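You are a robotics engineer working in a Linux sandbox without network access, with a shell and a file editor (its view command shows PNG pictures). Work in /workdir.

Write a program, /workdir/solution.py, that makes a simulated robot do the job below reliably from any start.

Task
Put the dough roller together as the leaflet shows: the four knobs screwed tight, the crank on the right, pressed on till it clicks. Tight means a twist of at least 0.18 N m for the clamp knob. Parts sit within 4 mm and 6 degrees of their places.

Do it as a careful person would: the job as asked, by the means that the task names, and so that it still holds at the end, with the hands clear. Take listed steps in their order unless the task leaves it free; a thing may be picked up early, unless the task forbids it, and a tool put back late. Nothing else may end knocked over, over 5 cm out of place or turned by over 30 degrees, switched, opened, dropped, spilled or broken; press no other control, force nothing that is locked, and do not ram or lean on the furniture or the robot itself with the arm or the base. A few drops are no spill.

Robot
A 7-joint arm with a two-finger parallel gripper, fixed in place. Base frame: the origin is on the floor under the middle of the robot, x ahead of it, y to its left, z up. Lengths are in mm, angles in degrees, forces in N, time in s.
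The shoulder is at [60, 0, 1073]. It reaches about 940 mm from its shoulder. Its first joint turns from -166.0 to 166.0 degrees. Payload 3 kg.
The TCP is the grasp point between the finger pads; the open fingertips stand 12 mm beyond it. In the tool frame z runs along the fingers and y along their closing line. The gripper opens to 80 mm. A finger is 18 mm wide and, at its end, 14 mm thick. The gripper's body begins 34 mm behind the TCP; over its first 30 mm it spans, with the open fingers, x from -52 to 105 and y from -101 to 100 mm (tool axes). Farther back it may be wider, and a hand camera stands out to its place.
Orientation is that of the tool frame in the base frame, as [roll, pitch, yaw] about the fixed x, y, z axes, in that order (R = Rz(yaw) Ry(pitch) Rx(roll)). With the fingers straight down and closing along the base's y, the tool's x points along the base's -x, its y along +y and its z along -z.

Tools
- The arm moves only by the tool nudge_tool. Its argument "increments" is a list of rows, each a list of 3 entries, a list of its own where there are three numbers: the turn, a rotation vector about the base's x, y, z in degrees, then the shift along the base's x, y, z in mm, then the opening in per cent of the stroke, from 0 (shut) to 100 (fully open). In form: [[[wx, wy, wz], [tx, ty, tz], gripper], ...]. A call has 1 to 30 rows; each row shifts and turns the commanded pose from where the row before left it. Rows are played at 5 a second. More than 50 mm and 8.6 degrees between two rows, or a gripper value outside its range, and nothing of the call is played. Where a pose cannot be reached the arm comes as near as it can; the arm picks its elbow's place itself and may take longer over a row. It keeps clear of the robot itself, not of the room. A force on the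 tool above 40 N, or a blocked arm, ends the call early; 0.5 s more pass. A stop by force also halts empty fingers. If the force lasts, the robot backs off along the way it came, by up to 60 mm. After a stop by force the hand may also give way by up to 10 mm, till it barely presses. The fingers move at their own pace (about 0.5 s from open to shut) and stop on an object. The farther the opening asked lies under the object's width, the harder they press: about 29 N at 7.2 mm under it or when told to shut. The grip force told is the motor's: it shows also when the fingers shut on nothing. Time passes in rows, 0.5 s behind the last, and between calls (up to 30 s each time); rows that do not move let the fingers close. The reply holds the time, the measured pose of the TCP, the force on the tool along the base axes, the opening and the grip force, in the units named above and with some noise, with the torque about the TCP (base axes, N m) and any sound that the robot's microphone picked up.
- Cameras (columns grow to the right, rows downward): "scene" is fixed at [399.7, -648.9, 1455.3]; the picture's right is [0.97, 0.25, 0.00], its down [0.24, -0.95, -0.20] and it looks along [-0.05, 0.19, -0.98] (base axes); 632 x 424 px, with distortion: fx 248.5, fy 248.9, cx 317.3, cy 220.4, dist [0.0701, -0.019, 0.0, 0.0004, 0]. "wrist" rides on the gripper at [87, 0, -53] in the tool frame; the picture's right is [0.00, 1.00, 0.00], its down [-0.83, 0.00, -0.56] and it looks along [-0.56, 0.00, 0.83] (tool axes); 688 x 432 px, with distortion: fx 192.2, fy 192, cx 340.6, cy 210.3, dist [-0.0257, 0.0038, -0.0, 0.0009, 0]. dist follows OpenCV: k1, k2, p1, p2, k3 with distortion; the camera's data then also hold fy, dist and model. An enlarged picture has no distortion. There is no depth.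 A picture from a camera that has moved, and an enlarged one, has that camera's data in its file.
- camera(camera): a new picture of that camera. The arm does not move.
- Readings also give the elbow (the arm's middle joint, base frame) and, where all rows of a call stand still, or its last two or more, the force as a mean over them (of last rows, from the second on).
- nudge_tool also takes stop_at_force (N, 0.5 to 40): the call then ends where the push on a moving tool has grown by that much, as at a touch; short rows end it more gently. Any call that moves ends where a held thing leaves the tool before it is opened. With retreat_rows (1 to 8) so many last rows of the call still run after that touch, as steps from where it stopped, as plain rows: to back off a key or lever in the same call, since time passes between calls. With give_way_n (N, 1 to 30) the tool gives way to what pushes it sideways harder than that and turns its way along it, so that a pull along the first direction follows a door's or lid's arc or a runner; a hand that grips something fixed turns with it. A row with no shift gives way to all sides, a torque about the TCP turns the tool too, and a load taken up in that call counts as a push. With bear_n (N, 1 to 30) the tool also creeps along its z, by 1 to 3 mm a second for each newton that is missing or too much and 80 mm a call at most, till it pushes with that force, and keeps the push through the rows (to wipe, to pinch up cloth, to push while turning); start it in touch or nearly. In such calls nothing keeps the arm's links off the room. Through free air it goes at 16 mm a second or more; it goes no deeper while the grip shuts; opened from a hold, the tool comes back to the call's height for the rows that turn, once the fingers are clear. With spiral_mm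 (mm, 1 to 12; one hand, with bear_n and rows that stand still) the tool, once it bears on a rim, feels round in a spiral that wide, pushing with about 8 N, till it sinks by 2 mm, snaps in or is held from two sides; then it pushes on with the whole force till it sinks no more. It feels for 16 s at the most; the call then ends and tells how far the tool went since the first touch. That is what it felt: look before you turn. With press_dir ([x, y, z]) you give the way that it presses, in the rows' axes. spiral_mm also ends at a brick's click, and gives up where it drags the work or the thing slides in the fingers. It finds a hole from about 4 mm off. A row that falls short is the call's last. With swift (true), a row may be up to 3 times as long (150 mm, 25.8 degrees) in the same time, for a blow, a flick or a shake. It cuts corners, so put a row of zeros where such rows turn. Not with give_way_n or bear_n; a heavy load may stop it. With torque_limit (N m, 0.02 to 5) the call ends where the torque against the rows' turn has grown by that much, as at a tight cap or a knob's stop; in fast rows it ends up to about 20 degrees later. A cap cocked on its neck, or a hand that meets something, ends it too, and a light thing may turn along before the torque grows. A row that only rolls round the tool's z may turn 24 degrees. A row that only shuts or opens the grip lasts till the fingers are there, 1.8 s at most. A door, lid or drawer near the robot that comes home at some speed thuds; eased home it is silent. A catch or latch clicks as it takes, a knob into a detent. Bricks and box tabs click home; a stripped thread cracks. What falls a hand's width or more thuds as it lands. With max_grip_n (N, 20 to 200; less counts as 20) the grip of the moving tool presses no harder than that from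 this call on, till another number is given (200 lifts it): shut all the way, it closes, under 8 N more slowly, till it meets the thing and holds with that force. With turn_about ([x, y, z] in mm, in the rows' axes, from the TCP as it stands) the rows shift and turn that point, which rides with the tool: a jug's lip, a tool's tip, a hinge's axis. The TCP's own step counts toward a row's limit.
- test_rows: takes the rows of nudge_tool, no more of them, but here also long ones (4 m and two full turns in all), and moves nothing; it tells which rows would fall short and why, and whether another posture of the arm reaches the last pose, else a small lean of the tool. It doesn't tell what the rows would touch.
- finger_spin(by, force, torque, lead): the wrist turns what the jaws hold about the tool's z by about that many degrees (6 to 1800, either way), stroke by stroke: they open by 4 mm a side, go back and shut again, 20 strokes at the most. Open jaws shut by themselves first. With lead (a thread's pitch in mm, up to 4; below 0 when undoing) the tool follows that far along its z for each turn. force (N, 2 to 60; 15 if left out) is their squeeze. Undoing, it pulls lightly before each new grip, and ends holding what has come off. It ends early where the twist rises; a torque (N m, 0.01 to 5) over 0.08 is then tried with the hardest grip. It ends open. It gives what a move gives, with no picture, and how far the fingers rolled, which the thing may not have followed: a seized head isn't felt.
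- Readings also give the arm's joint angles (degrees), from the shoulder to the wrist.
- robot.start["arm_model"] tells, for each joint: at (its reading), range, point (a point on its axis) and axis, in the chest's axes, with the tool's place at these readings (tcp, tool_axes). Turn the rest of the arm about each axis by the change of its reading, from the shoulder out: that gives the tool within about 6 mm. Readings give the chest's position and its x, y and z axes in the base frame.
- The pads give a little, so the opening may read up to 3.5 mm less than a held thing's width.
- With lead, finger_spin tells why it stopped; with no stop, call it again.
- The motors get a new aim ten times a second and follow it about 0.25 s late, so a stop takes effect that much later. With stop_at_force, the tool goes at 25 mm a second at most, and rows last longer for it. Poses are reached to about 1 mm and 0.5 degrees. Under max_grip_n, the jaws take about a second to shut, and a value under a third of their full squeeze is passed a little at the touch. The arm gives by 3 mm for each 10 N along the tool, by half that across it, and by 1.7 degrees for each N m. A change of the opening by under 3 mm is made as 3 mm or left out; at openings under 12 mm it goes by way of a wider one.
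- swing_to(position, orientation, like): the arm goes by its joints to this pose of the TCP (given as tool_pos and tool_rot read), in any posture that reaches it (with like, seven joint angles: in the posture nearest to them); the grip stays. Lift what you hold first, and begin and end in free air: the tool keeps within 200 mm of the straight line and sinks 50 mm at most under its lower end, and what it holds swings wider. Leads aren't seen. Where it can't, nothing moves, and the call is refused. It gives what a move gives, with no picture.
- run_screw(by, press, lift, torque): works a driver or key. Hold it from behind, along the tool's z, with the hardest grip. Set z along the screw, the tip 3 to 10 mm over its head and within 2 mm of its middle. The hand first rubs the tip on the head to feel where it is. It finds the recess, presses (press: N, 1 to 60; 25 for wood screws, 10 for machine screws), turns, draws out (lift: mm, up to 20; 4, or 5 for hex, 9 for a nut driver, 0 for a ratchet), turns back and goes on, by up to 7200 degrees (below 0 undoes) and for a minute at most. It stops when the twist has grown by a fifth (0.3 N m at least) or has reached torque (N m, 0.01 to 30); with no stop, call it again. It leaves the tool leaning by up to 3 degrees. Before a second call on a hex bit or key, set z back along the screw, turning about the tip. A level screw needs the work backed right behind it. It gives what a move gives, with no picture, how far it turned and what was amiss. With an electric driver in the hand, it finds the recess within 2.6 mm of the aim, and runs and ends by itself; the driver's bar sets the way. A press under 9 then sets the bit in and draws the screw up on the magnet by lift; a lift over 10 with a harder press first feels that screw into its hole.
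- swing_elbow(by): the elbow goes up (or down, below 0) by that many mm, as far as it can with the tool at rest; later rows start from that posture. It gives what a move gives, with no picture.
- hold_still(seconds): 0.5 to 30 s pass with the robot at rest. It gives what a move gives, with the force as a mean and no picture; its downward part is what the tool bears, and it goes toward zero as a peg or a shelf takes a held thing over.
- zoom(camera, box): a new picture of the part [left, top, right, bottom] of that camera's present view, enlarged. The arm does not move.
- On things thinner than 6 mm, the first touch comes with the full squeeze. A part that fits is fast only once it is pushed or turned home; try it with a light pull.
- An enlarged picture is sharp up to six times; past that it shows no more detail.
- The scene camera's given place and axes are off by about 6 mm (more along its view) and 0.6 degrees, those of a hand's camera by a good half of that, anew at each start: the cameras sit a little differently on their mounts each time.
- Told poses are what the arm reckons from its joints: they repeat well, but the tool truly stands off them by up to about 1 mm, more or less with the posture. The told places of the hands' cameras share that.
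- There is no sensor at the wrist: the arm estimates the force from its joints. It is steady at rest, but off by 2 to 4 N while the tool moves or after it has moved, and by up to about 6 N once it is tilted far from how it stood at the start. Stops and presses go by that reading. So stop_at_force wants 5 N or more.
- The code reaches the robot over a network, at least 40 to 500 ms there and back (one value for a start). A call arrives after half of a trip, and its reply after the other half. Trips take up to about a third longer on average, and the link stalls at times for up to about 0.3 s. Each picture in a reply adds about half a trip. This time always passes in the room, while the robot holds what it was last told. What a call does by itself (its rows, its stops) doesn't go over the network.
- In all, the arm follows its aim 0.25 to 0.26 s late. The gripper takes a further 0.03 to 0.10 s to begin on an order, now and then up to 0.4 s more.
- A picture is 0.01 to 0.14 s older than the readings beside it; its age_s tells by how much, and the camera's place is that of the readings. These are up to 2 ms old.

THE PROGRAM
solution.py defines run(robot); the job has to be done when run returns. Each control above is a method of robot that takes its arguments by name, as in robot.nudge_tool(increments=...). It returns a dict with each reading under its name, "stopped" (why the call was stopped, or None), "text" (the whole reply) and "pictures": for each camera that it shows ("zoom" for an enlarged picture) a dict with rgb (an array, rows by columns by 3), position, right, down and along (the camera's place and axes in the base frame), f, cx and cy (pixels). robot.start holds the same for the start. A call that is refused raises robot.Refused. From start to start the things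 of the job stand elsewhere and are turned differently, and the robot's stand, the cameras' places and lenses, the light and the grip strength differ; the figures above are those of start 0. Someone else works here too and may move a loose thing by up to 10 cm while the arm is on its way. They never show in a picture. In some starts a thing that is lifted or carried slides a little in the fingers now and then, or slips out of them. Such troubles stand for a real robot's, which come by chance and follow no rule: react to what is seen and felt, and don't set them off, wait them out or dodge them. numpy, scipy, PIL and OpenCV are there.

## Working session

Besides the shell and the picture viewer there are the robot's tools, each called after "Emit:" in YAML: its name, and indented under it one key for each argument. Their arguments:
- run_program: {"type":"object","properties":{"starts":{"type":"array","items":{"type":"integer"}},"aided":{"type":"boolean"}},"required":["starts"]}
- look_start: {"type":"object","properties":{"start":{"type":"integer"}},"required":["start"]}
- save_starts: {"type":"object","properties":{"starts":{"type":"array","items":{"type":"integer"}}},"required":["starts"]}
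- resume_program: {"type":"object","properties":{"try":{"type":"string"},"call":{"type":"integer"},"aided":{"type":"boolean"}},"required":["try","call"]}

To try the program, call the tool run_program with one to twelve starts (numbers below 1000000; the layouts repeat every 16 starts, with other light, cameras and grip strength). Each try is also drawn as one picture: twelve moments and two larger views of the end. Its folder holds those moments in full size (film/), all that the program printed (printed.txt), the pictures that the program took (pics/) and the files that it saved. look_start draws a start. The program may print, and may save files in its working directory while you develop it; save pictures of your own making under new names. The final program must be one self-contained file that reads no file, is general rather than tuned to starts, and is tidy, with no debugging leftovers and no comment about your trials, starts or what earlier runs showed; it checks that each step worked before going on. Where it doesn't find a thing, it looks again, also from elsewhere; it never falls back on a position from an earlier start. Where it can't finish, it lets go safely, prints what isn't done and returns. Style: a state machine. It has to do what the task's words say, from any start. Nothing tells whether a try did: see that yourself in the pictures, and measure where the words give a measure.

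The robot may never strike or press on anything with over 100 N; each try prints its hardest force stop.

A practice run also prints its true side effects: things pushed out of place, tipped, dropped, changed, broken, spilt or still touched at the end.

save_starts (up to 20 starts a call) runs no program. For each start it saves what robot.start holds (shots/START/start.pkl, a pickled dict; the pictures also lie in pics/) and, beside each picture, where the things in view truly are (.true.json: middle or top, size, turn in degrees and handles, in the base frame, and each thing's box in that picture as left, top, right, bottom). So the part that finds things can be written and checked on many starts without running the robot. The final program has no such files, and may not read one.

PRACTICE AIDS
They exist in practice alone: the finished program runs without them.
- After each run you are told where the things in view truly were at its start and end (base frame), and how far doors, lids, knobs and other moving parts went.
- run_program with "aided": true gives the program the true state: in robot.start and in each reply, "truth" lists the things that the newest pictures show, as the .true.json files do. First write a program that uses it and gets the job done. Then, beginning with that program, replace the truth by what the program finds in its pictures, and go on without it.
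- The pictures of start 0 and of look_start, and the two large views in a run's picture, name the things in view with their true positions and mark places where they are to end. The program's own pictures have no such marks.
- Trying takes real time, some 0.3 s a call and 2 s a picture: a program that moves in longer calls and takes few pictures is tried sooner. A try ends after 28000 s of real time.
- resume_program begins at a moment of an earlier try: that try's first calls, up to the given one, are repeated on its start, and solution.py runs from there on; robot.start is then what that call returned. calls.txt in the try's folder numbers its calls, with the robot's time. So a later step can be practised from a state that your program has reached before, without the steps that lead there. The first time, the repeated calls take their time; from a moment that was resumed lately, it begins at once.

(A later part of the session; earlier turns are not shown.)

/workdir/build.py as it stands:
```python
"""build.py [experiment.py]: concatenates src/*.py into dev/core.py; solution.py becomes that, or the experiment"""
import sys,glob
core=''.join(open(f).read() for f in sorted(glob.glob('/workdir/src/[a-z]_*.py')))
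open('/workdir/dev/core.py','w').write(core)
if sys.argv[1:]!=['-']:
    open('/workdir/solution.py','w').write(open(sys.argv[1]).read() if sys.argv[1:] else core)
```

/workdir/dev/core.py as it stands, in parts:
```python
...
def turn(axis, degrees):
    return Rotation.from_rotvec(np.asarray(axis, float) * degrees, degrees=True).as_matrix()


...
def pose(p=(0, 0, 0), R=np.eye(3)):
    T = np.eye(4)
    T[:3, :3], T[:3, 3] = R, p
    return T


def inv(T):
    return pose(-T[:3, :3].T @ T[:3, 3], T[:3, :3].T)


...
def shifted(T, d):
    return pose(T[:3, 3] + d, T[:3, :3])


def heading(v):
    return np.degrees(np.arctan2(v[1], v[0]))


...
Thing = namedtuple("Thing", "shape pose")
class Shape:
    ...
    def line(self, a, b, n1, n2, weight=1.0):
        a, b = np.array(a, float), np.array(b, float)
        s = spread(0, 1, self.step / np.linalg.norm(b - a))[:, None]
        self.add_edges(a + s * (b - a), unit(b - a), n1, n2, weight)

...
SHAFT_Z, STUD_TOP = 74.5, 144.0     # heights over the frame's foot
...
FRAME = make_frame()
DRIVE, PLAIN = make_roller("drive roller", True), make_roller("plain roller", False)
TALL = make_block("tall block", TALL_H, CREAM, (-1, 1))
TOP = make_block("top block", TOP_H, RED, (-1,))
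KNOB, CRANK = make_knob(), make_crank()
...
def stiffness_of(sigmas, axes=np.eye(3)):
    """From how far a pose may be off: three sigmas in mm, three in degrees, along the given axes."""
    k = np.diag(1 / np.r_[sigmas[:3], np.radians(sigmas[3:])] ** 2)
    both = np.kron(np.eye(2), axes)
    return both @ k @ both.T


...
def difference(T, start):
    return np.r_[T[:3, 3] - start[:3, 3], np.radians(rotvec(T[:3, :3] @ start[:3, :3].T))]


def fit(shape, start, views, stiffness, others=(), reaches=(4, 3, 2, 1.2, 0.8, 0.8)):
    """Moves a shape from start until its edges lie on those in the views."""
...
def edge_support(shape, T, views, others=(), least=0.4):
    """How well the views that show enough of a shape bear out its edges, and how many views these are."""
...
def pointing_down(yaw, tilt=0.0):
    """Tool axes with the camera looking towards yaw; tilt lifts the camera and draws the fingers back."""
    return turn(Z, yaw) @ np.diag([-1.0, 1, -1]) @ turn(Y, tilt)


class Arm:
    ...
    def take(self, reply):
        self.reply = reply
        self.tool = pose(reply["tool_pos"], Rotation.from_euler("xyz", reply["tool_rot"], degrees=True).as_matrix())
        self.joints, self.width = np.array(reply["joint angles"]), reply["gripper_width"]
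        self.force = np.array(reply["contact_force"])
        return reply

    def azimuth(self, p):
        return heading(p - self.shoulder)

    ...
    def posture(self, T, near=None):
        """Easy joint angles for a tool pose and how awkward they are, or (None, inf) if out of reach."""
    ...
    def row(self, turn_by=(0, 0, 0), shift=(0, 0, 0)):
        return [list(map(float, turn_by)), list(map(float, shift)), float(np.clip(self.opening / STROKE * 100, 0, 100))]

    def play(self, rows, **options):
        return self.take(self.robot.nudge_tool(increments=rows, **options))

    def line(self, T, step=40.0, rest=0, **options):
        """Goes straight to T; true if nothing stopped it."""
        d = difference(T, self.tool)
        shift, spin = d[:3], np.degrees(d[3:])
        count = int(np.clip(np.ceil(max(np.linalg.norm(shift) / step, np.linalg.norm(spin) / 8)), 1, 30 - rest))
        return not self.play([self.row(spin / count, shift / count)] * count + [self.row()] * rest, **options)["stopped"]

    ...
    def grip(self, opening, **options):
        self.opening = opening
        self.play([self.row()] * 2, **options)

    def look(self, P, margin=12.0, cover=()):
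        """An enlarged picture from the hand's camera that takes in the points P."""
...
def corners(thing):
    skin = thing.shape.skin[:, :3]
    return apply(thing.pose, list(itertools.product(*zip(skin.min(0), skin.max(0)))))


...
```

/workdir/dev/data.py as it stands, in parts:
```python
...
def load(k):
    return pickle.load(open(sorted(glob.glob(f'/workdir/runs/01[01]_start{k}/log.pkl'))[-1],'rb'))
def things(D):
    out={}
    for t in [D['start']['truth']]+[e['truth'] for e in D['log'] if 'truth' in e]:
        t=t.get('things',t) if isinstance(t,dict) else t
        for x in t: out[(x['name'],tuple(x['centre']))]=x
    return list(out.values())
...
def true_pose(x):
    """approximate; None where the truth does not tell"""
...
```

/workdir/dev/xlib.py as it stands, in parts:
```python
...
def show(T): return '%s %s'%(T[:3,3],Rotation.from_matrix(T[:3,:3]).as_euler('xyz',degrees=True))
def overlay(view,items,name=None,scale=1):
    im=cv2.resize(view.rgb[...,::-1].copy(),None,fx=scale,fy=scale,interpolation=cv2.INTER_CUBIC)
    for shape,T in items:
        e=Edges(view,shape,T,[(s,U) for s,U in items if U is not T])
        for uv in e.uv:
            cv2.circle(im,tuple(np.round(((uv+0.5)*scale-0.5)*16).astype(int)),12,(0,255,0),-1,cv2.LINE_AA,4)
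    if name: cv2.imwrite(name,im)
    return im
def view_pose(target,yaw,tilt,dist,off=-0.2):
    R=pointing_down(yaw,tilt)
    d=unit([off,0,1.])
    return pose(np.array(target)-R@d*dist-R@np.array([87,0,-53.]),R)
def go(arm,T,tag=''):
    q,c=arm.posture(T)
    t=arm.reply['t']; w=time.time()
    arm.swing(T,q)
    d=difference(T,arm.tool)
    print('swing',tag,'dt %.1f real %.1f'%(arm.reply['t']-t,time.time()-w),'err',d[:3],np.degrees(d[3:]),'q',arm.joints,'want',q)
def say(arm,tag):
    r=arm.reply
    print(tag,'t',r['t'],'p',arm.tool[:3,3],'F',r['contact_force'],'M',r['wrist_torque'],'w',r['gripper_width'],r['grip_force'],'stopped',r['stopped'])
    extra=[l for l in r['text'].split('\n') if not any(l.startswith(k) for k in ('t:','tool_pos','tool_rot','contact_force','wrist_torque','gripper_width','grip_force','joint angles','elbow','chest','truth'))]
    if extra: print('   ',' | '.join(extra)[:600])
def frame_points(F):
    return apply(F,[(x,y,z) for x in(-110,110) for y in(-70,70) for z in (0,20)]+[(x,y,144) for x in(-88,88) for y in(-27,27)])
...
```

```bash
cd /workdir && cat src/e_arm.py src/f_scene.py dev/xlib.py dev/data.py dev/e2.py
```

```text
# --------------------------------------------------------------------------
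# The arm
# --------------------------------------------------------------------------

UPPER_ARM, FOREARM = np.array([82.5, 0, 316]), np.array([-82.5, 0, 384])
WRIST_TO_TCP = np.array([-88.0, 0, 207])
STROKE = 80.0


def pointing_down(yaw, tilt=0.0):
    """Tool axes with the camera looking towards yaw; tilt lifts the camera and draws the fingers back."""
    return turn(Z, yaw) @ np.diag([-1.0, 1, -1]) @ turn(Y, tilt)


class Arm:
    def __init__(self, robot):
        self.robot = robot
        model = robot.start["arm_model"]
        self.shoulder = np.add(robot.start["chest position"], model["point"][0])
        self.limits = np.array(model["range"])
        self.take(robot.start)
        self.opening = self.width
        picture = robot.start["pictures"]["wrist"]
        self.mount = inv(self.tool) @ camera_pose(picture)
        self.lens, self.correction = picture, np.eye(4)

    def take(self, reply):
        self.reply = reply
        self.tool = pose(reply["tool_pos"], Rotation.from_euler("xyz", reply["tool_rot"], degrees=True).as_matrix())
        self.joints, self.width = np.array(reply["joint angles"]), reply["gripper_width"]
        self.force = np.array(reply["contact_force"])
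        return reply

    def azimuth(self, p):
        return heading(p - self.shoulder)

    def links(self, q):
        """The wrist's middle and the tool's pose at these joint angles."""
        R = turn(Z, q[0]) @ turn(Y, q[1]) @ turn(Z, q[2])
        elbow = self.shoulder + R @ UPPER_ARM
        R = R @ turn(Y, q[3])
        wrist = elbow + R @ FOREARM
        R = R @ turn(Z, q[4]) @ turn(Y, q[5])
        return wrist, pose(wrist + R @ WRIST_TO_TCP, R @ turn(Z, q[6]))

    def posture(self, T, near=None):
        """Easy joint angles for a tool pose and how awkward they are, or (None, inf) if out of reach."""
        q7 = np.radians(np.tile(np.arange(self.limits[6, 0] + 6, self.limits[6, 1] - 5, 4.0), 2))
        branch = np.repeat([1, -1], len(q7) // 2)
        c, s, z6 = np.cos(q7)[:, None], np.sin(q7)[:, None], T[:3, 2]
        x6, y6 = c * T[:3, 0] - s * T[:3, 1], s * T[:3, 0] + c * T[:3, 1]
        d = T[:3, 3] - WRIST_TO_TCP[2] * z6 - WRIST_TO_TCP[0] * x6 - self.shoulder
        a, b = np.linalg.norm(UPPER_ARM), np.linalg.norm(FOREARM)
        bend = ((d * d).sum(1) - a * a - b * b) / (2 * a * b)
        if bend.min() > 0.98:
            return None, np.inf
        q4 = np.arccos(np.clip(bend, -1, 1)) + np.radians(angle_between(UPPER_ARM, FOREARM))
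        c, s = np.cos(q4), np.sin(q4)
        vx = c * UPPER_ARM[0] - s * UPPER_ARM[2] + FOREARM[0]
        vz = s * UPPER_ARM[0] + c * UPPER_ARM[2] + FOREARM[2]
        dx, dz = (d * x6).sum(1), d @ z6
        lean = vz / np.hypot(dx, dz)
        q6 = np.arctan2(-dx, dz) + branch * np.arccos(np.clip(lean, -1, 1))
        z4 = np.cos(q6)[:, None] * z6 - np.sin(q6)[:, None] * x6
        x4 = (d - vz[:, None] * z4) / vx[:, None]
        y4 = np.cross(z4, x4)
        q5 = np.arctan2(-(y6 * x4).sum(1), (y6 * y4).sum(1))
        z3 = c[:, None] * z4 - s[:, None] * x4
        ahead = np.where((z3[:, :2] * d[:, :2]).sum(1) >= 0, 1, -1)
        q1, q2 = np.arctan2(ahead * z3[:, 1], ahead * z3[:, 0]), ahead * np.arccos(np.clip(z3[:, 2], -1, 1))
        y2 = np.c_[-np.sin(q1), np.cos(q1), 0 * q1]
        q3 = np.arctan2((np.cross(y2, y4) * z3).sum(1), (y2 * y4).sum(1))
        q = np.degrees(np.c_[q1, q2, q3, q4, q5, (q6 + np.pi / 2) % (2 * np.pi) - np.pi / 2, q7])
        room = np.minimum(q - self.limits[:, 0], self.limits[:, 1] - q)
        room[:, 3] = np.minimum(room[:, 3], q[:, 3] - 33)
        cost = (np.clip(1 - room / 25, 0, None) ** 2).sum(1) * 3 + (q[:, 2] / 70) ** 2 + (q[:, 4] / 120) ** 2
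        cost[(bend > 0.98) | (np.abs(lean) > 1) | (room.min(1) < 5) | (y4[:, 2] ** 2 > 0.6)] = np.inf
        best = np.argmin(cost if near is None else cost + (((q - near) / 40) ** 2).sum(1))
        return (q[best], cost[best]) if np.isfinite(cost[best]) else (None, np.inf)

    def row(self, turn_by=(0, 0, 0), shift=(0, 0, 0)):
        return [list(map(float, turn_by)), list(map(float, shift)), float(np.clip(self.opening / STROKE * 100, 0, 100))]

    def play(self, rows, **options):
        return self.take(self.robot.nudge_tool(increments=rows, **options))

    def line(self, T, step=40.0, rest=0, **options):
        """Goes straight to T; true if nothing stopped it."""
        d = difference(T, self.tool)
        shift, spin = d[:3], np.degrees(d[3:])
        count = int(np.clip(np.ceil(max(np.linalg.norm(shift) / step, np.linalg.norm(spin) / 8)), 1, 30 - rest))
        return not self.play([self.row(spin / count, shift / count)] * count + [self.row()] * rest, **options)["stopped"]

    def settle(self, T, within=0.25):
        """Takes out what is left of the way to T."""
        for _ in range(3):
            d = difference(T, self.tool)
            if np.linalg.norm(d[:3]) < within and np.degrees(np.linalg.norm(d[3:])) < within:
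                break
            self.line(T, rest=1)

    def swing(self, T, q):
        angles = Rotation.from_matrix(T[:3, :3]).as_euler("xyz", degrees=True)
        reply = self.robot.swing_to(position=T[:3, 3].tolist(), orientation=angles.tolist(), like=q.tolist())
        return not self.take(reply)["stopped"]

    def grip(self, opening, **options):
        self.opening = opening
        self.play([self.row()] * 2, **options)

    def look(self, P, margin=12.0, cover=()):
        """An enlarged picture from the hand's camera that takes in the points P."""
        q = apply(inv(self.tool @ self.mount @ self.correction), P)
        depth = np.maximum(q[:, 2:], 20)
        uv = self.lens["f"] * q[:, :2] / depth
        uv *= 1 + self.lens["dist"][0] * np.minimum((uv ** 2).sum(1, keepdims=True) / self.lens["f"] ** 2, 4)
        uv += (self.lens["cx"], self.lens["cy"])
        size = np.array(self.lens["rgb"].shape[1::-1])
        pad = margin * self.lens["f"] / depth
        lo, hi = np.clip((uv - pad).min(0), 0, size), np.clip((uv + pad).max(0), 0, size)
        half = size / 2 * np.clip(((hi - lo) / size).max(), 1 / 6, 1)
        middle = np.clip((lo + hi) / 2, half, size - half)
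        box = np.clip(np.round(np.r_[middle - half, middle + half]), 0, np.r_[size, size])
        picture = self.robot.zoom(camera="wrist", box=box.astype(int).tolist())["pictures"]["zoom"]
        tool = camera_pose(picture) @ inv(self.mount)
        riders = [(make_hand(self.width), np.eye(4)), *cover]
        return View(picture, self.correction, tool, [(shape, tool @ T) for shape, T in riders])


# --------------------------------------------------------------------------
# What is known about the table
# --------------------------------------------------------------------------

def middle(thing):
    return apply(thing.pose, (thing.shape.skin[:, :3].min(0) + thing.shape.skin[:, :3].max(0)) / 2)


def corners(thing):
    skin = thing.shape.skin[:, :3]
    return apply(thing.pose, list(itertools.product(*zip(skin.min(0), skin.max(0)))))


def overlap(a, b, depth=4.0):
    """Whether one of two things reaches that deep into the other."""
    def inside(a, b):
        P = a.shape.skin[:, :3] - depth * a.shape.skin[:, 3:6]
        return b.shape.distance(apply(inv(b.pose) @ a.pose, P)).min() < 0
    return inside(a, b) or inside(b, a)


class Scene:
    def __init__(self, frame, table_colour):
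        self.frame, self.table_colour = frame, table_colour
        self.level = frame[2, 3]
        self.fitted = []        # parts on the frame, in the frame's axes
        self.loose = []         # parts that lie about
        self.around = []        # board, cradle and leaflet

    def machine(self):
        return [Thing(FRAME, self.frame)] + [Thing(shape, self.frame @ T) for shape, T in self.fitted]

    def everything(self, but=None):
        return [t for t in self.machine() + self.loose + self.around if t is not but]

    def missing(self, shape):
        return KIT[shape] - sum(t.shape is shape for t in self.loose + self.fitted)

    def survey(self, views):
        """Finds the board, the cradle and the leaflet."""
        colours = [Colours(view, self.table_colour, self.machine() + self.loose) for view in views]
        for shape, least in ((BOARD, 12000), (CRADLE, 4000), (LEAFLET, 15000)):
            guesses = [(score * (c.view.project(T[:3, 3])[1] / c.view.f) ** 2, Thing(shape, T)) for c in colours
                       for blob in c.blobs(shape.colour, self.level, least)
                       for score, T in c.match(shape, blob, [self.level])]
            guesses = [t for _, t in sorted(guesses, key=lambda g: -g[0])
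                       if all(np.linalg.norm(t.pose[:2, 3] - o.pose[:2, 3]) > 150
                              for o in self.around + self.machine())][:6]
            if shape is not LEAFLET:
                others = self.machine() + self.loose
                guesses = [Thing(shape, fit(shape, t.pose, views, stiffness_of((9, 9, 0.1, 0.01, 0.01, 5)), others,
                                            (10, 8, 6, 4, 3, 2, 1))) for t in guesses]
                guesses.sort(key=lambda t: -edge_support(*t, views, others).merit)
            self.around += guesses[:1]

    def appraise(self, shape, T, views, others):
        T = fit(shape, T, views, stiffness_of((5, 5, 4, 6, 6, 8)), others)
        return Thing(shape, T), edge_support(shape, T, views, others)

    def detect(self, views, shapes, known, wanted=lambda p: True):
        """The parts of these shapes that the views show, apart from the known ones."""
        found, counts = [], dict(shapes)
        for view in views:
            colours = Colours(view, self.table_colour, known + found)
            for _ in range(3):
                guesses = []
                for shape in (s for s in counts if counts[s] > 0):
                    least = 1200 if shape in (DRIVE, PLAIN) else 90
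                    for blob in colours.blobs(shape.colour, self.level + 20, least):
                        if len(blob) < 0.3 * view.rgb[..., 0].size and wanted(view.on_plane(blob.mean(0), self.level + 20)[0]):
                            guesses += [self.appraise(shape, T, views, known + found)
                                        for _, T in colours.match(shape, blob, [self.level + 5])
                                        if min(colours.likeness(shape, T) - np.array((0.15, 0.4))) > 0]
                before = len(found)
                for thing, support in sorted(guesses, key=lambda g: -g[1].merit):
                    if (support.share > (0.52 if support.views > 1 else 0.66) and counts[thing.shape] > 0
                            and not any(overlap(thing, other) for other in known + found)):
                        found.append(thing)
                        counts[thing.shape] -= 1
                        LOG.append((thing, support))
                if len(found) == before:
                    break
                colours.erase(found[before:])
        return found
LOG = []
import sys,pickle,time
sys.path.insert(0,'/workdir/dev')
from core import *
np.set_printoptions(precision=2,suppress=True,linewidth=160)
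def truth(reply,name):
    t=reply['truth']
    if isinstance(t,dict): t=t.get('things',t)
    return [x for x in t if x['name']==name]
def show(T): return '%s %s'%(T[:3,3],Rotation.from_matrix(T[:3,:3]).as_euler('xyz',degrees=True))
def overlay(view,items,name=None,scale=1):
    im=cv2.resize(view.rgb[...,::-1].copy(),None,fx=scale,fy=scale,interpolation=cv2.INTER_CUBIC)
    for shape,T in items:
        e=Edges(view,shape,T,[(s,U) for s,U in items if U is not T])
        for uv in e.uv:
            cv2.circle(im,tuple(np.round(((uv+0.5)*scale-0.5)*16).astype(int)),12,(0,255,0),-1,cv2.LINE_AA,4)
    if name: cv2.imwrite(name,im)
    return im
def view_pose(target,yaw,tilt,dist,off=-0.2):
    R=pointing_down(yaw,tilt)
    d=unit([off,0,1.])
    return pose(np.array(target)-R@d*dist-R@np.array([87,0,-53.]),R)
def go(arm,T,tag=''):
    q,c=arm.posture(T)
    t=arm.reply['t']; w=time.time()
    arm.swing(T,q)
    d=difference(T,arm.tool)
    print('swing',tag,'dt %.1f real %.1f'%(arm.reply['t']-t,time.time()-w),'err',d[:3],np.degrees(d[3:]),'q',arm.joints,'want',q)
def say(arm,tag):
    r=arm.reply
    print(tag,'t',r['t'],'p',arm.tool[:3,3],'F',r['contact_force'],'M',r['wrist_torque'],'w',r['gripper_width'],r['grip_force'],'stopped',r['stopped'])
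    extra=[l for l in r['text'].split('\n') if not any(l.startswith(k) for k in ('t:','tool_pos','tool_rot','contact_force','wrist_torque','gripper_width','grip_force','joint angles','elbow','chest','truth'))]
    if extra: print('   ',' | '.join(extra)[:600])
def frame_points(F):
    return apply(F,[(x,y,z) for x in(-110,110) for y in(-70,70) for z in (0,20)]+[(x,y,144) for x in(-88,88) for y in(-27,27)])
def calib(arm,F):
    az=arm.azimuth(F[:3,3]); views=[]
    for yaw,tilt,dist in ((0,0,290),(85,10,260),(-85,10,260),(0,-25,260)):
        go(arm,view_pose(F[:3,3]+50*Z,az+yaw,tilt,dist))
        views.append(arm.look(frame_points(F)))
    F,arm.correction=calibrate(views,F,np.eye(4))
    print('frame',show(F),'corr',show(arm.correction))
    for v in views:
        U=fit(FRAME,F,[v],stiffness_of((5,5,.01,.01,.01,2)),reaches=(2,1,1)); print('  single',difference(U,F)[:3],np.degrees(difference(U,F)[5]),edge_support(FRAME,F,[v]))
    return F,views
import sys,glob,pickle
sys.path.insert(0,'/workdir/dev'); sys.path.insert(0,'/workdir')
from xlib import *
def load(k):
    return pickle.load(open(sorted(glob.glob(f'/workdir/runs/01[01]_start{k}/log.pkl'))[-1],'rb'))
def things(D):
    out={}
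    for t in [D['start']['truth']]+[e['truth'] for e in D['log'] if 'truth' in e]:
        t=t.get('things',t) if isinstance(t,dict) else t
        for x in t: out[(x['name'],tuple(x['centre']))]=x
    return list(out.values())
def grid(ims,cols,w,name):
    ims=[cv2.resize(i,(w,int(w*0.63)),interpolation=cv2.INTER_AREA) for i in ims]
    ims=[i if i.ndim==3 else cv2.cvtColor(i,cv2.COLOR_GRAY2BGR) for i in ims]
    while len(ims)%cols: ims.append(0*ims[0])
    cv2.imwrite('/workdir/pics/'+name,np.vstack([np.hstack(ims[i:i+cols]) for i in range(0,len(ims),cols)]))
SH={'roller frame':FRAME,'drive roller':DRIVE,'plain roller':PLAIN,'tall bearing block':TALL,'top bearing block':TOP,'clamp knob':KNOB,'crank':CRANK,'parts board':BOARD}
def true_pose(x):
    """approximate; None where the truth does not tell"""
    n,c=x['name'],np.array(x['centre']); R=turn(Z,x['yaw'])
    if n=='roller frame' or n=='parts board': return pose((*c[:2],740),R)
    if n=='plain roller': return pose(c,turn(Z,x['yaw']+90))
    if n=='drive roller': R=turn(Z,x['yaw']+90); return pose(c-9*R[:,0],R)
    if x['tilt']==0 and n!='crank': return pose(c,R)
    if x['tilt']==0: return pose(c-R@(27,0,36),R)
import sys
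sys.path.insert(0,'/workdir/dev')
from xlib import *
def run(robot):
    arm=Arm(robot); log=[]; 
    things=truth(robot.start,'roller frame')
    t=robot.start['truth']; t=t.get('things',t) if isinstance(t,dict) else t
    f=things[0]
    F=pose((*f['centre'][:2],740),turn(Z,f['yaw']))
    h,w=robot.start['pictures']['scene']['rgb'].shape[:2]
    log.append(dict(tag='scene',pic=robot.zoom(camera='scene',box=[0,0,w,h])['pictures']['zoom']))
    zoom=robot.zoom
    class R2:
        def __getattr__(s,k): return getattr(robot,k)
        def zoom(s,**kw):
            r=robot.zoom(**kw); s.pic=r['pictures']['zoom']; s.truth=r['truth']; s.box=kw['box']; return r
    arm.robot=R2()
    def snap(tag,P,**kw):
        v=arm.look(np.array(P),**kw); log.append(dict(tag=tag,pic=arm.robot.pic,tool=v.tool,told=arm.tool,w=arm.width,q=arm.joints,truth=arm.robot.truth,box=arm.robot.box))
    def tryto(Ts):
        for T in Ts:
            q,c=arm.posture(T)
            if c<3:
                try: arm.swing(T,q); return True
                except robot.Refused as e: print('refused',e)
        return False
    az=arm.azimuth(F[:3,3]); R=np.linalg.norm((F[:3,3]-arm.shoulder)[:2])
    def polar(r,a,z): return np.array([60+r*np.cos(np.radians(a)),r*np.sin(np.radians(a)),z])
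    for da in (0,-27,27):
        Rt=pointing_down(az+da,10)
        if tryto([pose(polar(R+dr,az+da,1130)-Rt@np.array([87,0,-53.]),Rt) for dr in (30,0,-30,-60,-90)]):
            snap('survey',[polar(R+dr,az+da,740)+s*turn(Z,az+da)@Y for dr in(-130,330) for s in (-300,300)],margin=0)
    for yaw,tilt,dist in ((90,15,270),(90,-20,270),(0,-25,270),(-90,-20,270),(-90,15,270)):
        if tryto([view_pose(F[:3,3]+50*Z,az+yaw,tilt,dist,-0.3)]): snap('calib',frame_points(F),margin=25)
    for th in sorted(t,key=lambda th:-arm.azimuth(np.array(th['centre']))):
        if th['name'] in('roller frame','leaflet','parts board','roller cradle'): continue
        c=np.array(th['centre']); a=arm.azimuth(c); s=max(th['size'])/2
        P=c+np.array([[x,y,0] for x in(-s,s) for y in (-s,s)])
        up=shifted(arm.tool,Z*max(0,900-arm.tool[2,3])); arm.line(up)
        if tryto([view_pose(c,a,tl,220,-0.3) for tl in (0,-10,-20,-30)]): snap('near',P,margin=45)
        if 'roller' in th['name'] or np.random.rand()<0.3: continue
        y=(th['yaw']+90-a+90)%180-90+a
        Ts=[]
        for tl in (0,10,20,30):
            Rt=turn(turn(Z,a)@Y,-tl)@pointing_down(y); Ts.append(pose(c-65*Rt[:,2],Rt))
        if tryto(Ts): snap('close',P,margin=15)
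    pickle.dump(dict(log=log,start={k:v for k,v in robot.start.items()}),open('log.pkl','wb'))
```

View /workdir/start0/pics/000_scene.png

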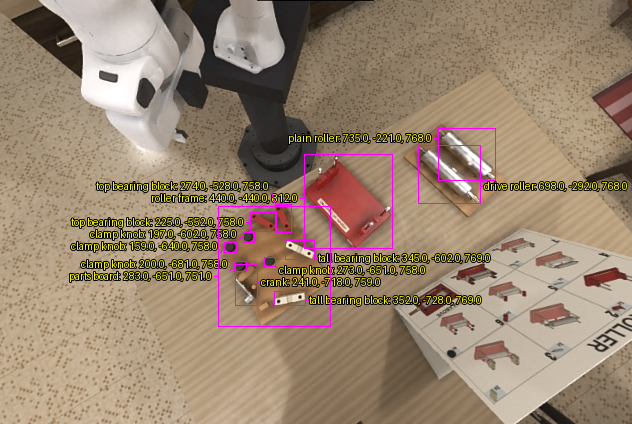

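```bash
cd /workdir && cat dev/e1.py && ls runs pics && python3 -c "
import json
for k in (5,):
    d=json.load(open(f'shots/{k}/pics/000_scene.true.json')) if 0 else None
import glob
print(glob.glob('shots/5/**/*',recursive=True))
"; cat dev/t_det.py dev/t_frame.py dev/t_cal1.py dev/t_surv.py dev/par.sh
```

```text
import sys
sys.path.insert(0,'/workdir/dev')
from xlib import *
def run(robot):
    arm=Arm(robot)
    f=truth(robot.start,'roller frame')[0]; d=truth(robot.start,'drive roller')[0]
    F=pose((*f['centre'][:2],740),turn(Z,f['yaw']))
    F,views=calib(arm,F)
    for k,v in enumerate(views): overlay(v,[(FRAME,F)],'cal%d.png'%k)
    pickle.dump(dict(F=F,corr=arm.correction),open('state.pkl','wb'))
    c=np.array(d['centre']); best=None
    go(arm,view_pose(c,arm.azimuth(c)+80,0,230))
    v=arm.look(c+np.array([[x,y,0] for x in(-100,100) for y in (-100,100)]))
    for s in (90,-90):
        R=turn(Z,d['yaw']+s); T=pose(c-9*R[:,0],R)
        T=fit(DRIVE,T,[v],stiffness_of((5,5,.3,.01,.2,3),R)); sup=edge_support(DRIVE,T,[v]); print('roller',s,show(T),sup)
        if best is None or sup[0]>best[0]: best=(sup[0],T)
    D=best[1]; overlay(v,[(DRIVE,D)],'roller.png')
    yaw=heading(D[:3,0])
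    opts=[]
    for y in (yaw,yaw+180):
        G=pose(D[:3,3]+2*Z,pointing_down(y)); E=F@pose((0,0,SHAFT_Z))@inv(D)@G
        opts.append((arm.posture(G)[1]+arm.posture(E)[1],y)); print(opts[-1])
    G=pose(D[:3,3]+2*Z,pointing_down(min(opts)[1]))
    go(arm,shifted(G,70*Z)); arm.opening=62
    arm.line(G,rest=1); say(arm,'down'); arm.settle(G); say(arm,'settled')
    arm.take(robot.hold_still(seconds=0.5)); say(arm,'still')
    arm.grip(0); say(arm,'gripped')
    H=inv(arm.tool)@D
    arm.line(shifted(G,170*Z),rest=3); say(arm,'lifted')
    v=arm.look(apply(arm.tool@H,[(-110,-25,0),(110,25,0),(110,-25,0),(-110,25,0)])); 
    H2=inv(v.tool)@fit(DRIVE,v.tool@H,[v],stiffness_of((3,1,3,.01,3,.5),(v.tool@H)[:3,:3])); print('in hand',show(H),'->',show(H2)); overlay(v,[(DRIVE,v.tool@H2)],'held.png')
    E=F@pose((0,0,SHAFT_Z))@inv(H2)
    go(arm,shifted(E,130*Z)); arm.settle(shifted(E,100*Z)); say(arm,'over')
    v=arm.look(frame_points(F),cover=[(DRIVE,H2)])
    U=fit(FRAME,F,[v],stiffness_of((3,3,.3,.01,.01,1)),reaches=(2,1,1)); print('frame again',difference(U,F)); overlay(v,[(FRAME,U)],'over.png')
    E=U@pose((0,0,SHAFT_Z))@inv(H2)
    arm.line(shifted(E,20*Z),step=15,rest=1); arm.settle(shifted(E,20*Z)); say(arm,'near')
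    v=arm.look(frame_points(F),cover=[(DRIVE,H2)]); overlay(v,[(FRAME,U),(DRIVE,v.tool@H2)],'near.png')
    arm.line(shifted(E,-4*Z),step=3,stop_at_force=8); say(arm,'in'); print(E[:3,3])
    arm.grip(55); say(arm,'open')
    arm.line(shifted(E,130*Z),rest=1)
    v=arm.look(frame_points(F)); overlay(v,[(FRAME,U),(DRIVE,U@pose((0,0,SHAFT_Z)))],'done.png')
pics:
all.png
all0.png
all1.png
corr1.pkl
corr6.pkl
d0.png
d1.png
d2.png
d3.png
e0.png
e1.png
e10.png
e11.png
e12.png
e13.png
e14.png
e15.png
e16.png
e17.png
e18.png
e19.png
e2.png
e20.png
e21.png
e22.png
e23.png
e24.png
e25.png
e26.png
e27.png
e28.png
e29.png
e3.png
e30.png
e31.png
e32.png
e33.png
e34.png
e35.png
e4.png
e5.png
e6.png
e7.png
e8.png
e9.png
leaf0.png
leaf1.png
leaf2.png
leaf3.png
m.png
m1.png
m2.png
m3.png

runs:
001_start0
003_start0
004_start6
005_start10
006_start10
007_start1
008_start5
009_start5
010_start16
010_start17
010_start18
010_start19
010_start20
010_start21
010_start22
010_start23
011_start24
011_start25
011_start26
011_start27
011_start28
011_start29
011_start30
011_start31
['shots/5/start.pkl', 'shots/5/pics', 'shots/5/pics/000_wrist.true.json', 'shots/5/pics/000_scene.png', 'shots/5/pics/000_wrist.json', 'shots/5/pics/000_scene.json', 'shots/5/pics/000_scene.true.json', 'shots/5/pics/000_wrist.png']
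from data import *
cal=pickle.load(open('/workdir/dev/cal2.pkl','rb'))
def table_ref(V,F):
    P=apply(F,[(x,y,0) for x in range(-100,101,10) for y in (-110,-100,100,110)])
    return np.median(np.vstack([sample(log_colour(v.rgb),v.project(P[v.shows(P,[(FRAME,F)])])[0][None])[0] for v in V]),axis=0)
def setup(k):
    D=load(k); F,C=cal[k]
    V=[(e,View(e['pic'],C,e['told'],[(make_hand(80),e['told'])])) for e in D['log'][1:]]
    return D,F,V,table_ref([v for e,v in V if e['tag']=='calib'],F)
CEN={'frame':(0,0,72),'drive roller':(9,0,0),'crank':(27,0,36),'board':(0,0,11)}
def nearest(e,shape,T):
    t=e['truth']; t=t.get('things',t) if isinstance(t,dict) else t
    c=apply(T,CEN.get(shape.name,(0,0,0)))
    L=[x for x in t if SH.get(x['name']) is shape]
    if not L: return 999,None
    x=min(L,key=lambda x:np.linalg.norm(c-x['centre']))
    return np.linalg.norm(c-x['centre']),x
if __name__=='__main__':
  for k in map(int,sys.argv[2:]):
    D,F,V,ref=setup(k); ims=[]
    for e,v in V:
        if e['tag']!=sys.argv[1]: continue
        c=Colours(v,ref,[(FRAME,F)]); items=[]; z=F[2,3]
        for shape,least,levels in ((DRIVE,1500,[z+8]),(PLAIN,1500,[z+8]),(TALL,250,[z+5]),(TOP,250,[z+5]),(KNOB,150,[z+5]),(CRANK,100,[z+5])):
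            t0=time.time(); out=[]
            for blob in c.blobs(shape.colour,z+20,least):
                for s,T in c.match(shape,blob,levels):
                    if s<=0: continue
                    l0=c.likeness(shape,T)
                    if l0[0]<0.2 or l0[1]<0.6: continue
                    T=fit(shape,T,[v],stiffness_of((5,5,3,4,4,6)),[(FRAME,F)])
                    sup=edge_support(shape,T,[v],[(FRAME,F)]); l=c.likeness(shape,T)
                    d,x=nearest(e,shape,T)
                    out.append('[%s%.0f e%.2f c%.2f/%.2f s%.2f t%.0f/%s]'%('*' if d<8 else '',d,sup[0],l[0],l[1],s/len(blob),angle_between(T[:3,2],Z),x and x['tilt']))
            if out: print(k,shape.name,'%.1fs'%(time.time()-t0),*out)
from data import *
for k in range(16,32):
    D=load(k); f=truth(D['start'],'roller frame')[0]
    F=pose((*f['centre'][:2],740),turn(Z,f['yaw']))
    for e,levels in ((D['log'][0],range(650,901,40)),(D['log'][1],range(690,811,20))):
        t0=time.time()
        v=View(e['pic'],cover=[(make_hand(80),e['told'])] if 'told' in e else []); c=Colours(v); out=[]
        for blob in c.blobs(RED,740,4000):
            for s,T in c.match(FRAME,blob,list(levels)):
                out.append((c.likeness(FRAME,T),s/len(blob),T))
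        out.sort(key=lambda o:-o[0][0]*min(o[1],1))
        print(k,e['tag'],'%.1fs'%(time.time()-t0),*['| %.2f %.2f %.2f %s %.0f'%(*o[0],o[1],difference(o[2],F)[:3].round(),np.degrees(difference(o[2],F)[5])) for o in out[:3]],end='')
        if 'told' in e:
            T=fit(FRAME,out[0][2],[v],stiffness_of((15,15,15,.01,.01,5)),reaches=(8,6,5,4,3,2,1.5,1))
            print(' fit',difference(T,F)[:3].round(1),'%.1f'%np.degrees(difference(T,F)[5]),'%.2f'%edge_support(FRAME,T,[v])[0],end='')
        print()
from data import *
cal=pickle.load(open('/workdir/dev/cal.pkl','rb'))
for k in range(16,32):
    D=load(k); f=truth(D['start'],'roller frame')[0]
    F=pose((*f['centre'][:2],740),turn(Z,f['yaw']))
    V=[View(e['pic'],tool=e['told'],cover=[(make_hand(80),e['told'])]) for e in D['log'] if e['tag'] in('calib','survey')]
    F2,C=cal[k]
    for it in range(2): F2,C=calibrate(V,F2,C)
    res=[difference(fit(FRAME,F2,[v],stiffness_of((5,5,5,.01,.01,2)),reaches=(2,1,1)),F2)[:3] for v in V[3:]]
    print(k,show(C),difference(F2,F)[:3],'%.2f'%np.degrees(difference(F2,F)[5]),np.std(res,axis=0),np.array([edge_support(FRAME,F2,[v])[0] for v in V]))
    cal[k]=F2,C
pickle.dump(cal,open('/workdir/dev/cal2.pkl','wb'))
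from t_det import *
import core
def report(D,found,log):
    T=things(D); out=[]
    for th,sup in log:
        c=apply(th.pose,CEN.get(th.shape.name,(0,0,0)))
        L=[x for x in T if SH.get(x['name']) is th.shape]
        x=min(L,key=lambda x:np.linalg.norm(c-x['centre'])); d=np.linalg.norm(c-x['centre'])
        tilt=angle_between(th.pose[:3,2],Z) if th.shape not in(DRIVE,PLAIN) else 90
        bad=d>3 or abs(tilt-x['tilt'])>6
        out.append(('%s:%.2f'%(th.shape.name[:2],sup.share))+(' !!(d%.0f t%.0f/%d n%d)'%(d,tilt,x['tilt'],sup.views) if bad else ''))
    return ' '.join(out)
if __name__=='__main__':
  ims=[]
  for k in (map(int,sys.argv[1:]) if sys.argv[1:] else range(16,32)):
    D,F,V,ref=setup(k); sc=Scene(F,ref); views=[v for e,v in V if e['tag']=='survey']; t0=time.time(); core.LOG.clear()
    sc.loose=sc.detect(views,KIT,sc.machine()); t1=time.time()
    sc.survey(views)
    T={x['name']:x for x in things(D)}; ar=[]
    for th in sc.around:
        x=T.get({'board':'parts board','cradle':'roller cradle'}.get(th.shape.name,th.shape.name))
        ar.append('%s %.0f/%.0f'%(th.shape.name[:2],np.linalg.norm(th.pose[:2,3]-x['centre'][:2]),(heading(th.pose[:3,0])-x['yaw']+180)%360-180) if x else '?')
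    print(k,'%.0f+%.0fs'%(t1-t0,time.time()-t1),report(D,sc.loose,core.LOG),'MISSING',[s.name for s in KIT if sc.missing(s)],ar,flush=True)
#!/bin/bash
# par.sh script [args]: runs it on starts 16..31 in two halves
s=$1; shift
(python3 $s "$@" 16 17 18 19 20 21 22 23 > /tmp/a.txt 2>&1 & python3 $s "$@" 24 25 26 27 28 29 30 31 > /tmp/b.txt 2>&1; wait); cat /tmp/a.txt /tmp/b.txt
```

```bash
cd /workdir && python3 -c "
import json
d=json.load(open('shots/5/pics/000_scene.true.json'))
for x in (d['things'] if isinstance(d,dict) else d): print(x)
"; cat runs/009_start5/printed.txt | cut -c1-260; cat runs/009_start5/calls.txt | cut -c1-150 | tail -30
```

```text
{'name': 'roller frame', 'centre': [620.0, -30.0, 812.0], 'size': [220.0, 140.0, 144.0], 'yaw': -97.0, 'tilt': 0, 'foot_top_z': [740.0, 884.0], 'box': [294, 184, 370, 273]}
{'name': 'drive roller', 'centre': [595.0, 193.0, 768.0], 'size': [40.0, 40.0, 216.0], 'yaw': -82.0, 'tilt': 90, 'foot_top_z': [747.0, 789.0], 'box': [266, 281, 347, 315]}
{'name': 'plain roller', 'centre': [574.0, 271.0, 768.0], 'size': [40.0, 40.0, 198.0], 'yaw': -82.0, 'tilt': 90, 'foot_top_z': [747.0, 789.0], 'box': [258, 309, 338, 348]}
{'name': 'tall bearing block', 'centre': [697.0, -266.0, 769.0], 'size': [16.0, 76.0, 42.0], 'yaw': -95.0, 'tilt': 0, 'foot_top_z': [748.0, 790.0], 'box': [332, 171, 353, 189]}
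{'name': 'top bearing block', 'centre': [556.0, -296.0, 758.0], 'size': [16.0, 76.0, 20.0], 'yaw': -82.0, 'tilt': 0, 'foot_top_z': [748.0, 768.0], 'box': [371, 184, 394, 195]}
{'name': 'tall bearing block', 'centre': [658.0, -377.0, 769.0], 'size': [16.0, 76.0, 42.0], 'yaw': 33.0, 'tilt': 0, 'foot_top_z': [748.0, 790.0], 'box': [359, 155, 368, 177]}
{'name': 'top bearing block', 'centre': [618.0, -267.0, 758.0], 'size': [16.0, 76.0, 20.0], 'yaw': -176.0, 'tilt': 0, 'foot_top_z': [748.0, 768.0], 'box': [357, 180, 368, 198]}
{'name': 'clamp knob', 'centre': [509.0, -350.0, 758.0], 'size': [26.0, 26.0, 20.0], 'yaw': 3.0, 'tilt': 0, 'foot_top_z': [748.0, 768.0], 'box': [395, 180, 404, 188]}
{'name': 'clamp knob', 'centre': [515.0, -440.0, 758.0], 'size': [26.0, 26.0, 20.0], 'yaw': -90.0, 'tilt': 0, 'foot_top_z': [748.0, 768.0], 'box': [401, 166, 409, 173]}
{'name': 'clamp knob', 'centre': [573.0, -386.0, 758.0], 'size': [26.0, 26.0, 20.0], 'yaw': -90.0, 'tilt': 0, 'foot_top_z': [748.0, 768.0], 'box': [382, 169, 390, 177]}
{'name': 'clamp knob', 'centre': [625.0, -454.0, 758.0], 'size': [26.0, 26.0, 20.0], 'yaw': 33.0, 'tilt': 0, 'foot_top_z': [748.0, 768.0], 'box': [375, 155, 382, 163]}
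{'name': 'crank', 'centre': [720.0, -443.0, 756.0], 'size': [78.0, 24.0, 72.0], 'yaw': -121.0, 'tilt': 90, 'foot_top_z': [741.0, 771.0], 'box': [342, 147, 368, 159]}
{'name': 'parts board', 'centre': [610.0, -360.0, 751.0], 'size': [210.0, 250.0, 22.0], 'yaw': -90.0, 'tilt': 0, 'foot_top_z': [740.0, 762.0], 'box': [331, 153, 414, 207]}
swing  dt 2.1 real 1.5 err [-0.32 -0.31 -0.23] [-0.01 -0.1   0.03] q [ -8.9  10.2   6.1 113.   -1.3  57.    1. ] want [ -9.69  10.15   6.94 113.15  -1.46  56.78   1.  ]
swing  dt 2.9 real 1.8 err [-0.4   0.23  0.03] [0.   0.   0.13] q [ -2.5  11.2   9.2 117.5 -14.1  54.9 -66.7] want [ -1.41  11.11   8.14 117.6  -13.8   54.77 -67.  ]
swing  dt 4.3 real 3.3 err [ 0.38 -0.19 -0.37] [ 0.11 -0.19  0.1 ] q [-13.2  11.    0.7 117.6  11.6  54.7  68.7] want [-16.84  11.01   4.44 117.71  10.9   54.31  69.  ]
swing  dt 2.7 real 1.8 err [-0.24 -0.28 -0.35] [ 0.01  0.1  -0.17] q [ -0.3  -6.8  -3.  150.   -1.   11.7   0.6] want [  0.06  -6.78  -3.33 149.95  -1.36  11.82   1.  ]
frame [620.27 -29.25 741.29] [ -0.     0.   -96.46] corr [-0.02 -2.01  3.44] [ 0.14  0.03 -0.12]
  single [ 0.11  0.79 -0.  ] 0.022653465860275133 (np.float64(0.22693656059320902), np.float64(0.8710124811129965))
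  single [-0.07 -0.64  0.  ] -0.027689735388198317 (np.float64(0.39095831778105994), np.float64(0.8213407939169779))
  single [-0.03 -0.09 -0.  ] 0.08320115870271524 (np.float64(0.4675708557021719), np.float64(0.818993980331728))
  single [0.07 0.89 0.  ] -0.01442654110602218 (np.float64(0.26707771707157074), np.float64(0.9744678750618982))
swing  dt 3.3 real 2.2 err [ 0.54 -0.62  0.23] [-0.2  -0.03 -0.26] q [ 20.5  14.3   3.6 120.4  -1.   45.2 -75.4] want [ 20.27  14.4    3.76 120.28  -1.31  45.36 -75.  ]
roller 90 [584.83 190.98 768.  ] [-0.   -0.    8.25] (np.float64(0.24999440749493101), np.float64(0.9371074698295927))
roller -90 [603.05 193.65 767.97] [   0.      0.01 -171.74] (np.float64(0.2283720664764943), np.float64(0.9456397971475573))
(np.float64(0.0007284852615153873), np.float64(8.245771434211635))
(np.float64(0.000728485261515392), np.float64(188.24577143421163))
swing  dt 3.3 real 2.2 err [-0.07  0.28  0.6 ] [-0.07 -0.21  0.15] q [ 17.7  23.2   2.2 125.3  -1.4  31.7  12.8] want [ 17.51  23.09   2.4  125.47  -1.8   31.47  13.  ]
down t 19.9 p [585.1 191.2 770.1] F [0.6, -0.4, -0.4] M [0.04, 0.14, 0.04] w 62.0 0.1 stopped None
    joints allow a turn about the tool's z of: [150.0, -260.0]
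settled t 23.1 p [585.2 190.8 770.2] F [-0.4, -0.1, -0.5] M [-0.09, 0.01, -0.02] w 62.0 0.1 stopped None
    joints allow a turn about the tool's z of: [150.0, -260.0]
still t 24.2 p [585.2 190.8 770.1] F [-0.4, -0.1, -0.5] M [-0.08, 0.02, -0.01] w 62.0 0.1 stopped None
    mean force: [-0.38, -0.09, -0.49]
gripped t 25.5 p [585.2 190.8 770.2] F [0.1, 0.3, -0.4] M [-0.02, -0.21, -0.06] w 39.6 30.0 stopped None
    mean force: [-0.69, 0.73, -0.24] | joints allow a turn about the tool's z of: [150.0, -260.0]
lifted t 27.8 p [584.8 191.1 940.2] F [2.6, -0.2, -4.0] M [0.0, 0.24, 0.02] w 39.4 30.2 stopped None
    mean force: [2.1, -0.34, -3.77] | joints allow a turn about the tool's z of: [110.0, -230.0]
in hand [0.35 0.25 2.2 ] [-179.8    -0.2  -179.45] -> [0.1  0.77 5.39] [-179.8    -0.59 -179.74]
swing  dt 3.1 real 3.2 err [ 0.13 -0.01 -0.21] [ 0.21 -0.02  0.1 ] q [  5.5  10.9  -8.5 123.5   1.1  45.9  92.7] want [  1.94  10.94  -4.89 123.42   0.48  45.92  93.  ]
over t 34.2 p [619.7 -29.4 921.9] F [0.9, -0.9, -4.4] M [0.05, 0.05, -0.1] w 39.4 30.0 stopped None
    joints allow a turn about the tool's z of: [30.0, -340.0]
frame again [-0.26  0.51 -0.    0.   -0.   -0.  ]
near t 39.9 p [619.1 -29.1 840.5] F [0.4, 0.7, -4.8] M [-0.18, 0.12, 0.06] w 39.4 29.4 stopped None
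    joints allow a turn about the tool's z of: [60.0, -340.0]
in t 42.4 p [619.6 -29.1 817.8] F [0.8, -0.2, -4.4] M [0.04, -0.03, 0.04] w 39.4 30.0 stopped None
    joints allow a turn about the tool's z of: [60.0, -340.0]
[619.26 -28.7  821.18]
open t 43.7 p [619.6 -29.1 817.9] F [-0.3, 0.0, -0.9] M [-0.09, 0.04, 0.1] w 55.4 0.1 stopped None
    mean force: [-0.14, -0.1, -1.53] | joints allow a turn about the tool's z of: [60.0, -340.0]
4 5.1 s zoom
5 9.3 s swing_to
6 9.4 s zoom
7 12.0 s swing_to
8 12.2 s zoom
9 15.3 s swing_to
10 15.5 s zoom
11 18.6 s swing_to
12 19.9 s nudge_tool
13 20.9 s nudge_tool
14 22.0 s nudge_tool
15 23.1 s nudge_tool
16 24.2 s hold_still
17 25.5 s nudge_tool
18 27.8 s nudge_tool
19 27.9 s zoom
20 30.9 s swing_to
21 32.1 s nudge_tool
22 33.2 s nudge_tool
23 34.2 s nudge_tool
24 34.4 s zoom
25 36.6 s nudge_tool
26 37.7 s nudge_tool
27 38.8 s nudge_tool
28 39.9 s nudge_tool
29 40.0 s zoom
30 42.4 s nudge_tool
31 43.7 s nudge_tool
32 45.4 s nudge_tool
33 45.5 s zoom
```

```bash
cd /workdir && cat > dev/e3.py <<'EOF'
import sys
sys.path.insert(0,'/workdir/dev')
from data import *
def run(robot):
    arm=Arm(robot)
    F,arm.correction=pickle.load(open('/workdir/dev/cal2.pkl','rb'))[21]
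    D=load(21); allt=things(dict(start=D['start'],log=D['log'][:4])); n=[0]
    def get(name): return [x for x in allt if x['name']==name]
    def snap(P,items,cover=()):
        v=arm.look(np.array(P),cover=cover); n[0]+=1; overlay(v,items,'v%02d.png'%n[0]); return v
    def lift(z=930):
        if arm.tool[2,3]<z: arm.line(shifted(arm.tool,Z*(z-arm.tool[2,3])))
    def measure(shape,T):
        lift(); c=T[:3,3]; V=[]
        for dy in (-45,45):
            go(arm,view_pose(c,arm.azimuth(c)+dy,0,200,-0.3)); arm.play([arm.row()]); V.append(arm.look(corners(Thing(shape,T))))
        U=fit(shape,T,V,stiffness_of((3,3,3,2,2,3))); print('measured',shape.name,difference(U,T)[:3],np.degrees(difference(U,T)[3:]),edge_support(shape,U,V))
        return U
    def pick(shape,T,Gs,goals,w):
        c,G,goal=min(((arm.posture(G)[1]+arm.posture(g@inv(T)@G)[1],G,g) for G in Gs for g in goals),key=lambda o:o[0])
        arm.opening=w; lift(); arm.play([arm.row()]); go(arm,shifted(G,70*Z)); arm.line(shifted(G,15*Z),rest=1); arm.line(G,step=8,rest=1,stop_at_force=10); say(arm,'down')
        arm.grip(0); say(arm,'gripped'); H=inv(arm.tool)@T
        arm.line(shifted(G,170*Z),rest=2)
        v=arm.look(corners(Thing(shape,arm.tool@H)))
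        H2=inv(v.tool)@fit(shape,v.tool@H,[v],stiffness_of((2,2,2,2,2,1)));print('in hand',show(H),'->',show(H2),edge_support(shape,v.tool@H2,[v])); n[0]+=1; overlay(v,[(shape,v.tool@H2)],'v%02d.png'%n[0])
        return H,H2,goal
    fitted=[]
    def put(shape,H,goal,above,depth,w):
        E=goal@inv(H)
        go(arm,shifted(E,(above+40)*Z)); arm.line(shifted(E,above*Z),step=15,rest=1); arm.line(shifted(E,above*Z),rest=1); say(arm,'over'); print(E[:3,3])
        snap(frame_points(F),[(FRAME,F),(shape,arm.tool@H)]+fitted,cover=[])
        arm.line(shifted(E,-depth*Z),step=4,stop_at_force=10,rest=1); say(arm,'in')
        if w:
            arm.grip(w); say(arm,'open'); lift(); fitted.append((shape,goal))
            snap(frame_points(F),[(FRAME,F)]+fitted)
    def down(T,axis,dz): return [pose(T[:3,3]+dz*Z,pointing_down(heading(T[:3,axis])+a)) for a in (0,180)]
    flip=pose(R=turn(Z,180))
    # drive
    T=true_pose(get('drive roller')[0]); T=measure(DRIVE,T)
    H,H2,g=pick(DRIVE,T,down(T,0,2),[F@pose((0,0,SHAFT_Z))],62); put(DRIVE,H,g,20,3,55)
    for x,t in zip((-88,88),get('tall bearing block')):
        T=measure(TALL,true_pose(t)); g=F@pose((x,0,SHAFT_Z+21))
        H,H2,g=pick(TALL,T,down(T,1,17),[g,g@flip],36); put(TALL,H,g,75,2,26)
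    T=measure(PLAIN,true_pose(get('plain roller')[0])); g=F@pose((0,0,SHAFT_Z+42))
    H,H2,g=pick(PLAIN,T,down(T,0,2),[g,g@flip],62); put(PLAIN,H,g,20,3,55)
    for k,(x,t) in enumerate(zip((-88,88),get('top bearing block'))):
        T=measure(TOP,true_pose(t)); g=F@pose((x,0,SHAFT_Z+52))
        if k==0: H,H2,g=pick(TOP,T,down(T,1,11),[g,g@flip],36); put(TOP,H,g,33,-13,26)
        else: H,H2,g=pick(TOP,T,down(T,0,6),[g,g@flip],80); put(TOP,H,g,33,2,80)
    for (x,y),t in zip(((-88,-27),(-88,27),(88,-27),(88,27)),get('clamp knob')):
        T=measure(KNOB,true_pose(t)); T[:3,:3]=turn(Z,arm.azimuth(T[:3,3])); g=F@pose((x,y,STUD_TOP+10)); g[:3,:3]=turn(Z,arm.azimuth(g[:3,3]))
        H,H2,g=pick(KNOB,T,down(T,0,6)[:1],[g],44); put(KNOB,H,g,8,4,0)
        for k in range(4):
            arm.take(robot.finger_spin(by=1080,force=20,torque=0.25,lead=1.25)); say(arm,'spin')
            if 'twist' in arm.reply['text'] or 'torque limit' in arm.reply['text']: break
        arm.opening=40; arm.play([arm.row()]); lift(); fitted.append((KNOB,shifted(g,-7.5*Z))); snap(frame_points(F),[(FRAME,F)]+fitted)
        break
EOF
python3 build.py dev/e3.py
```

```text
(no output)
```

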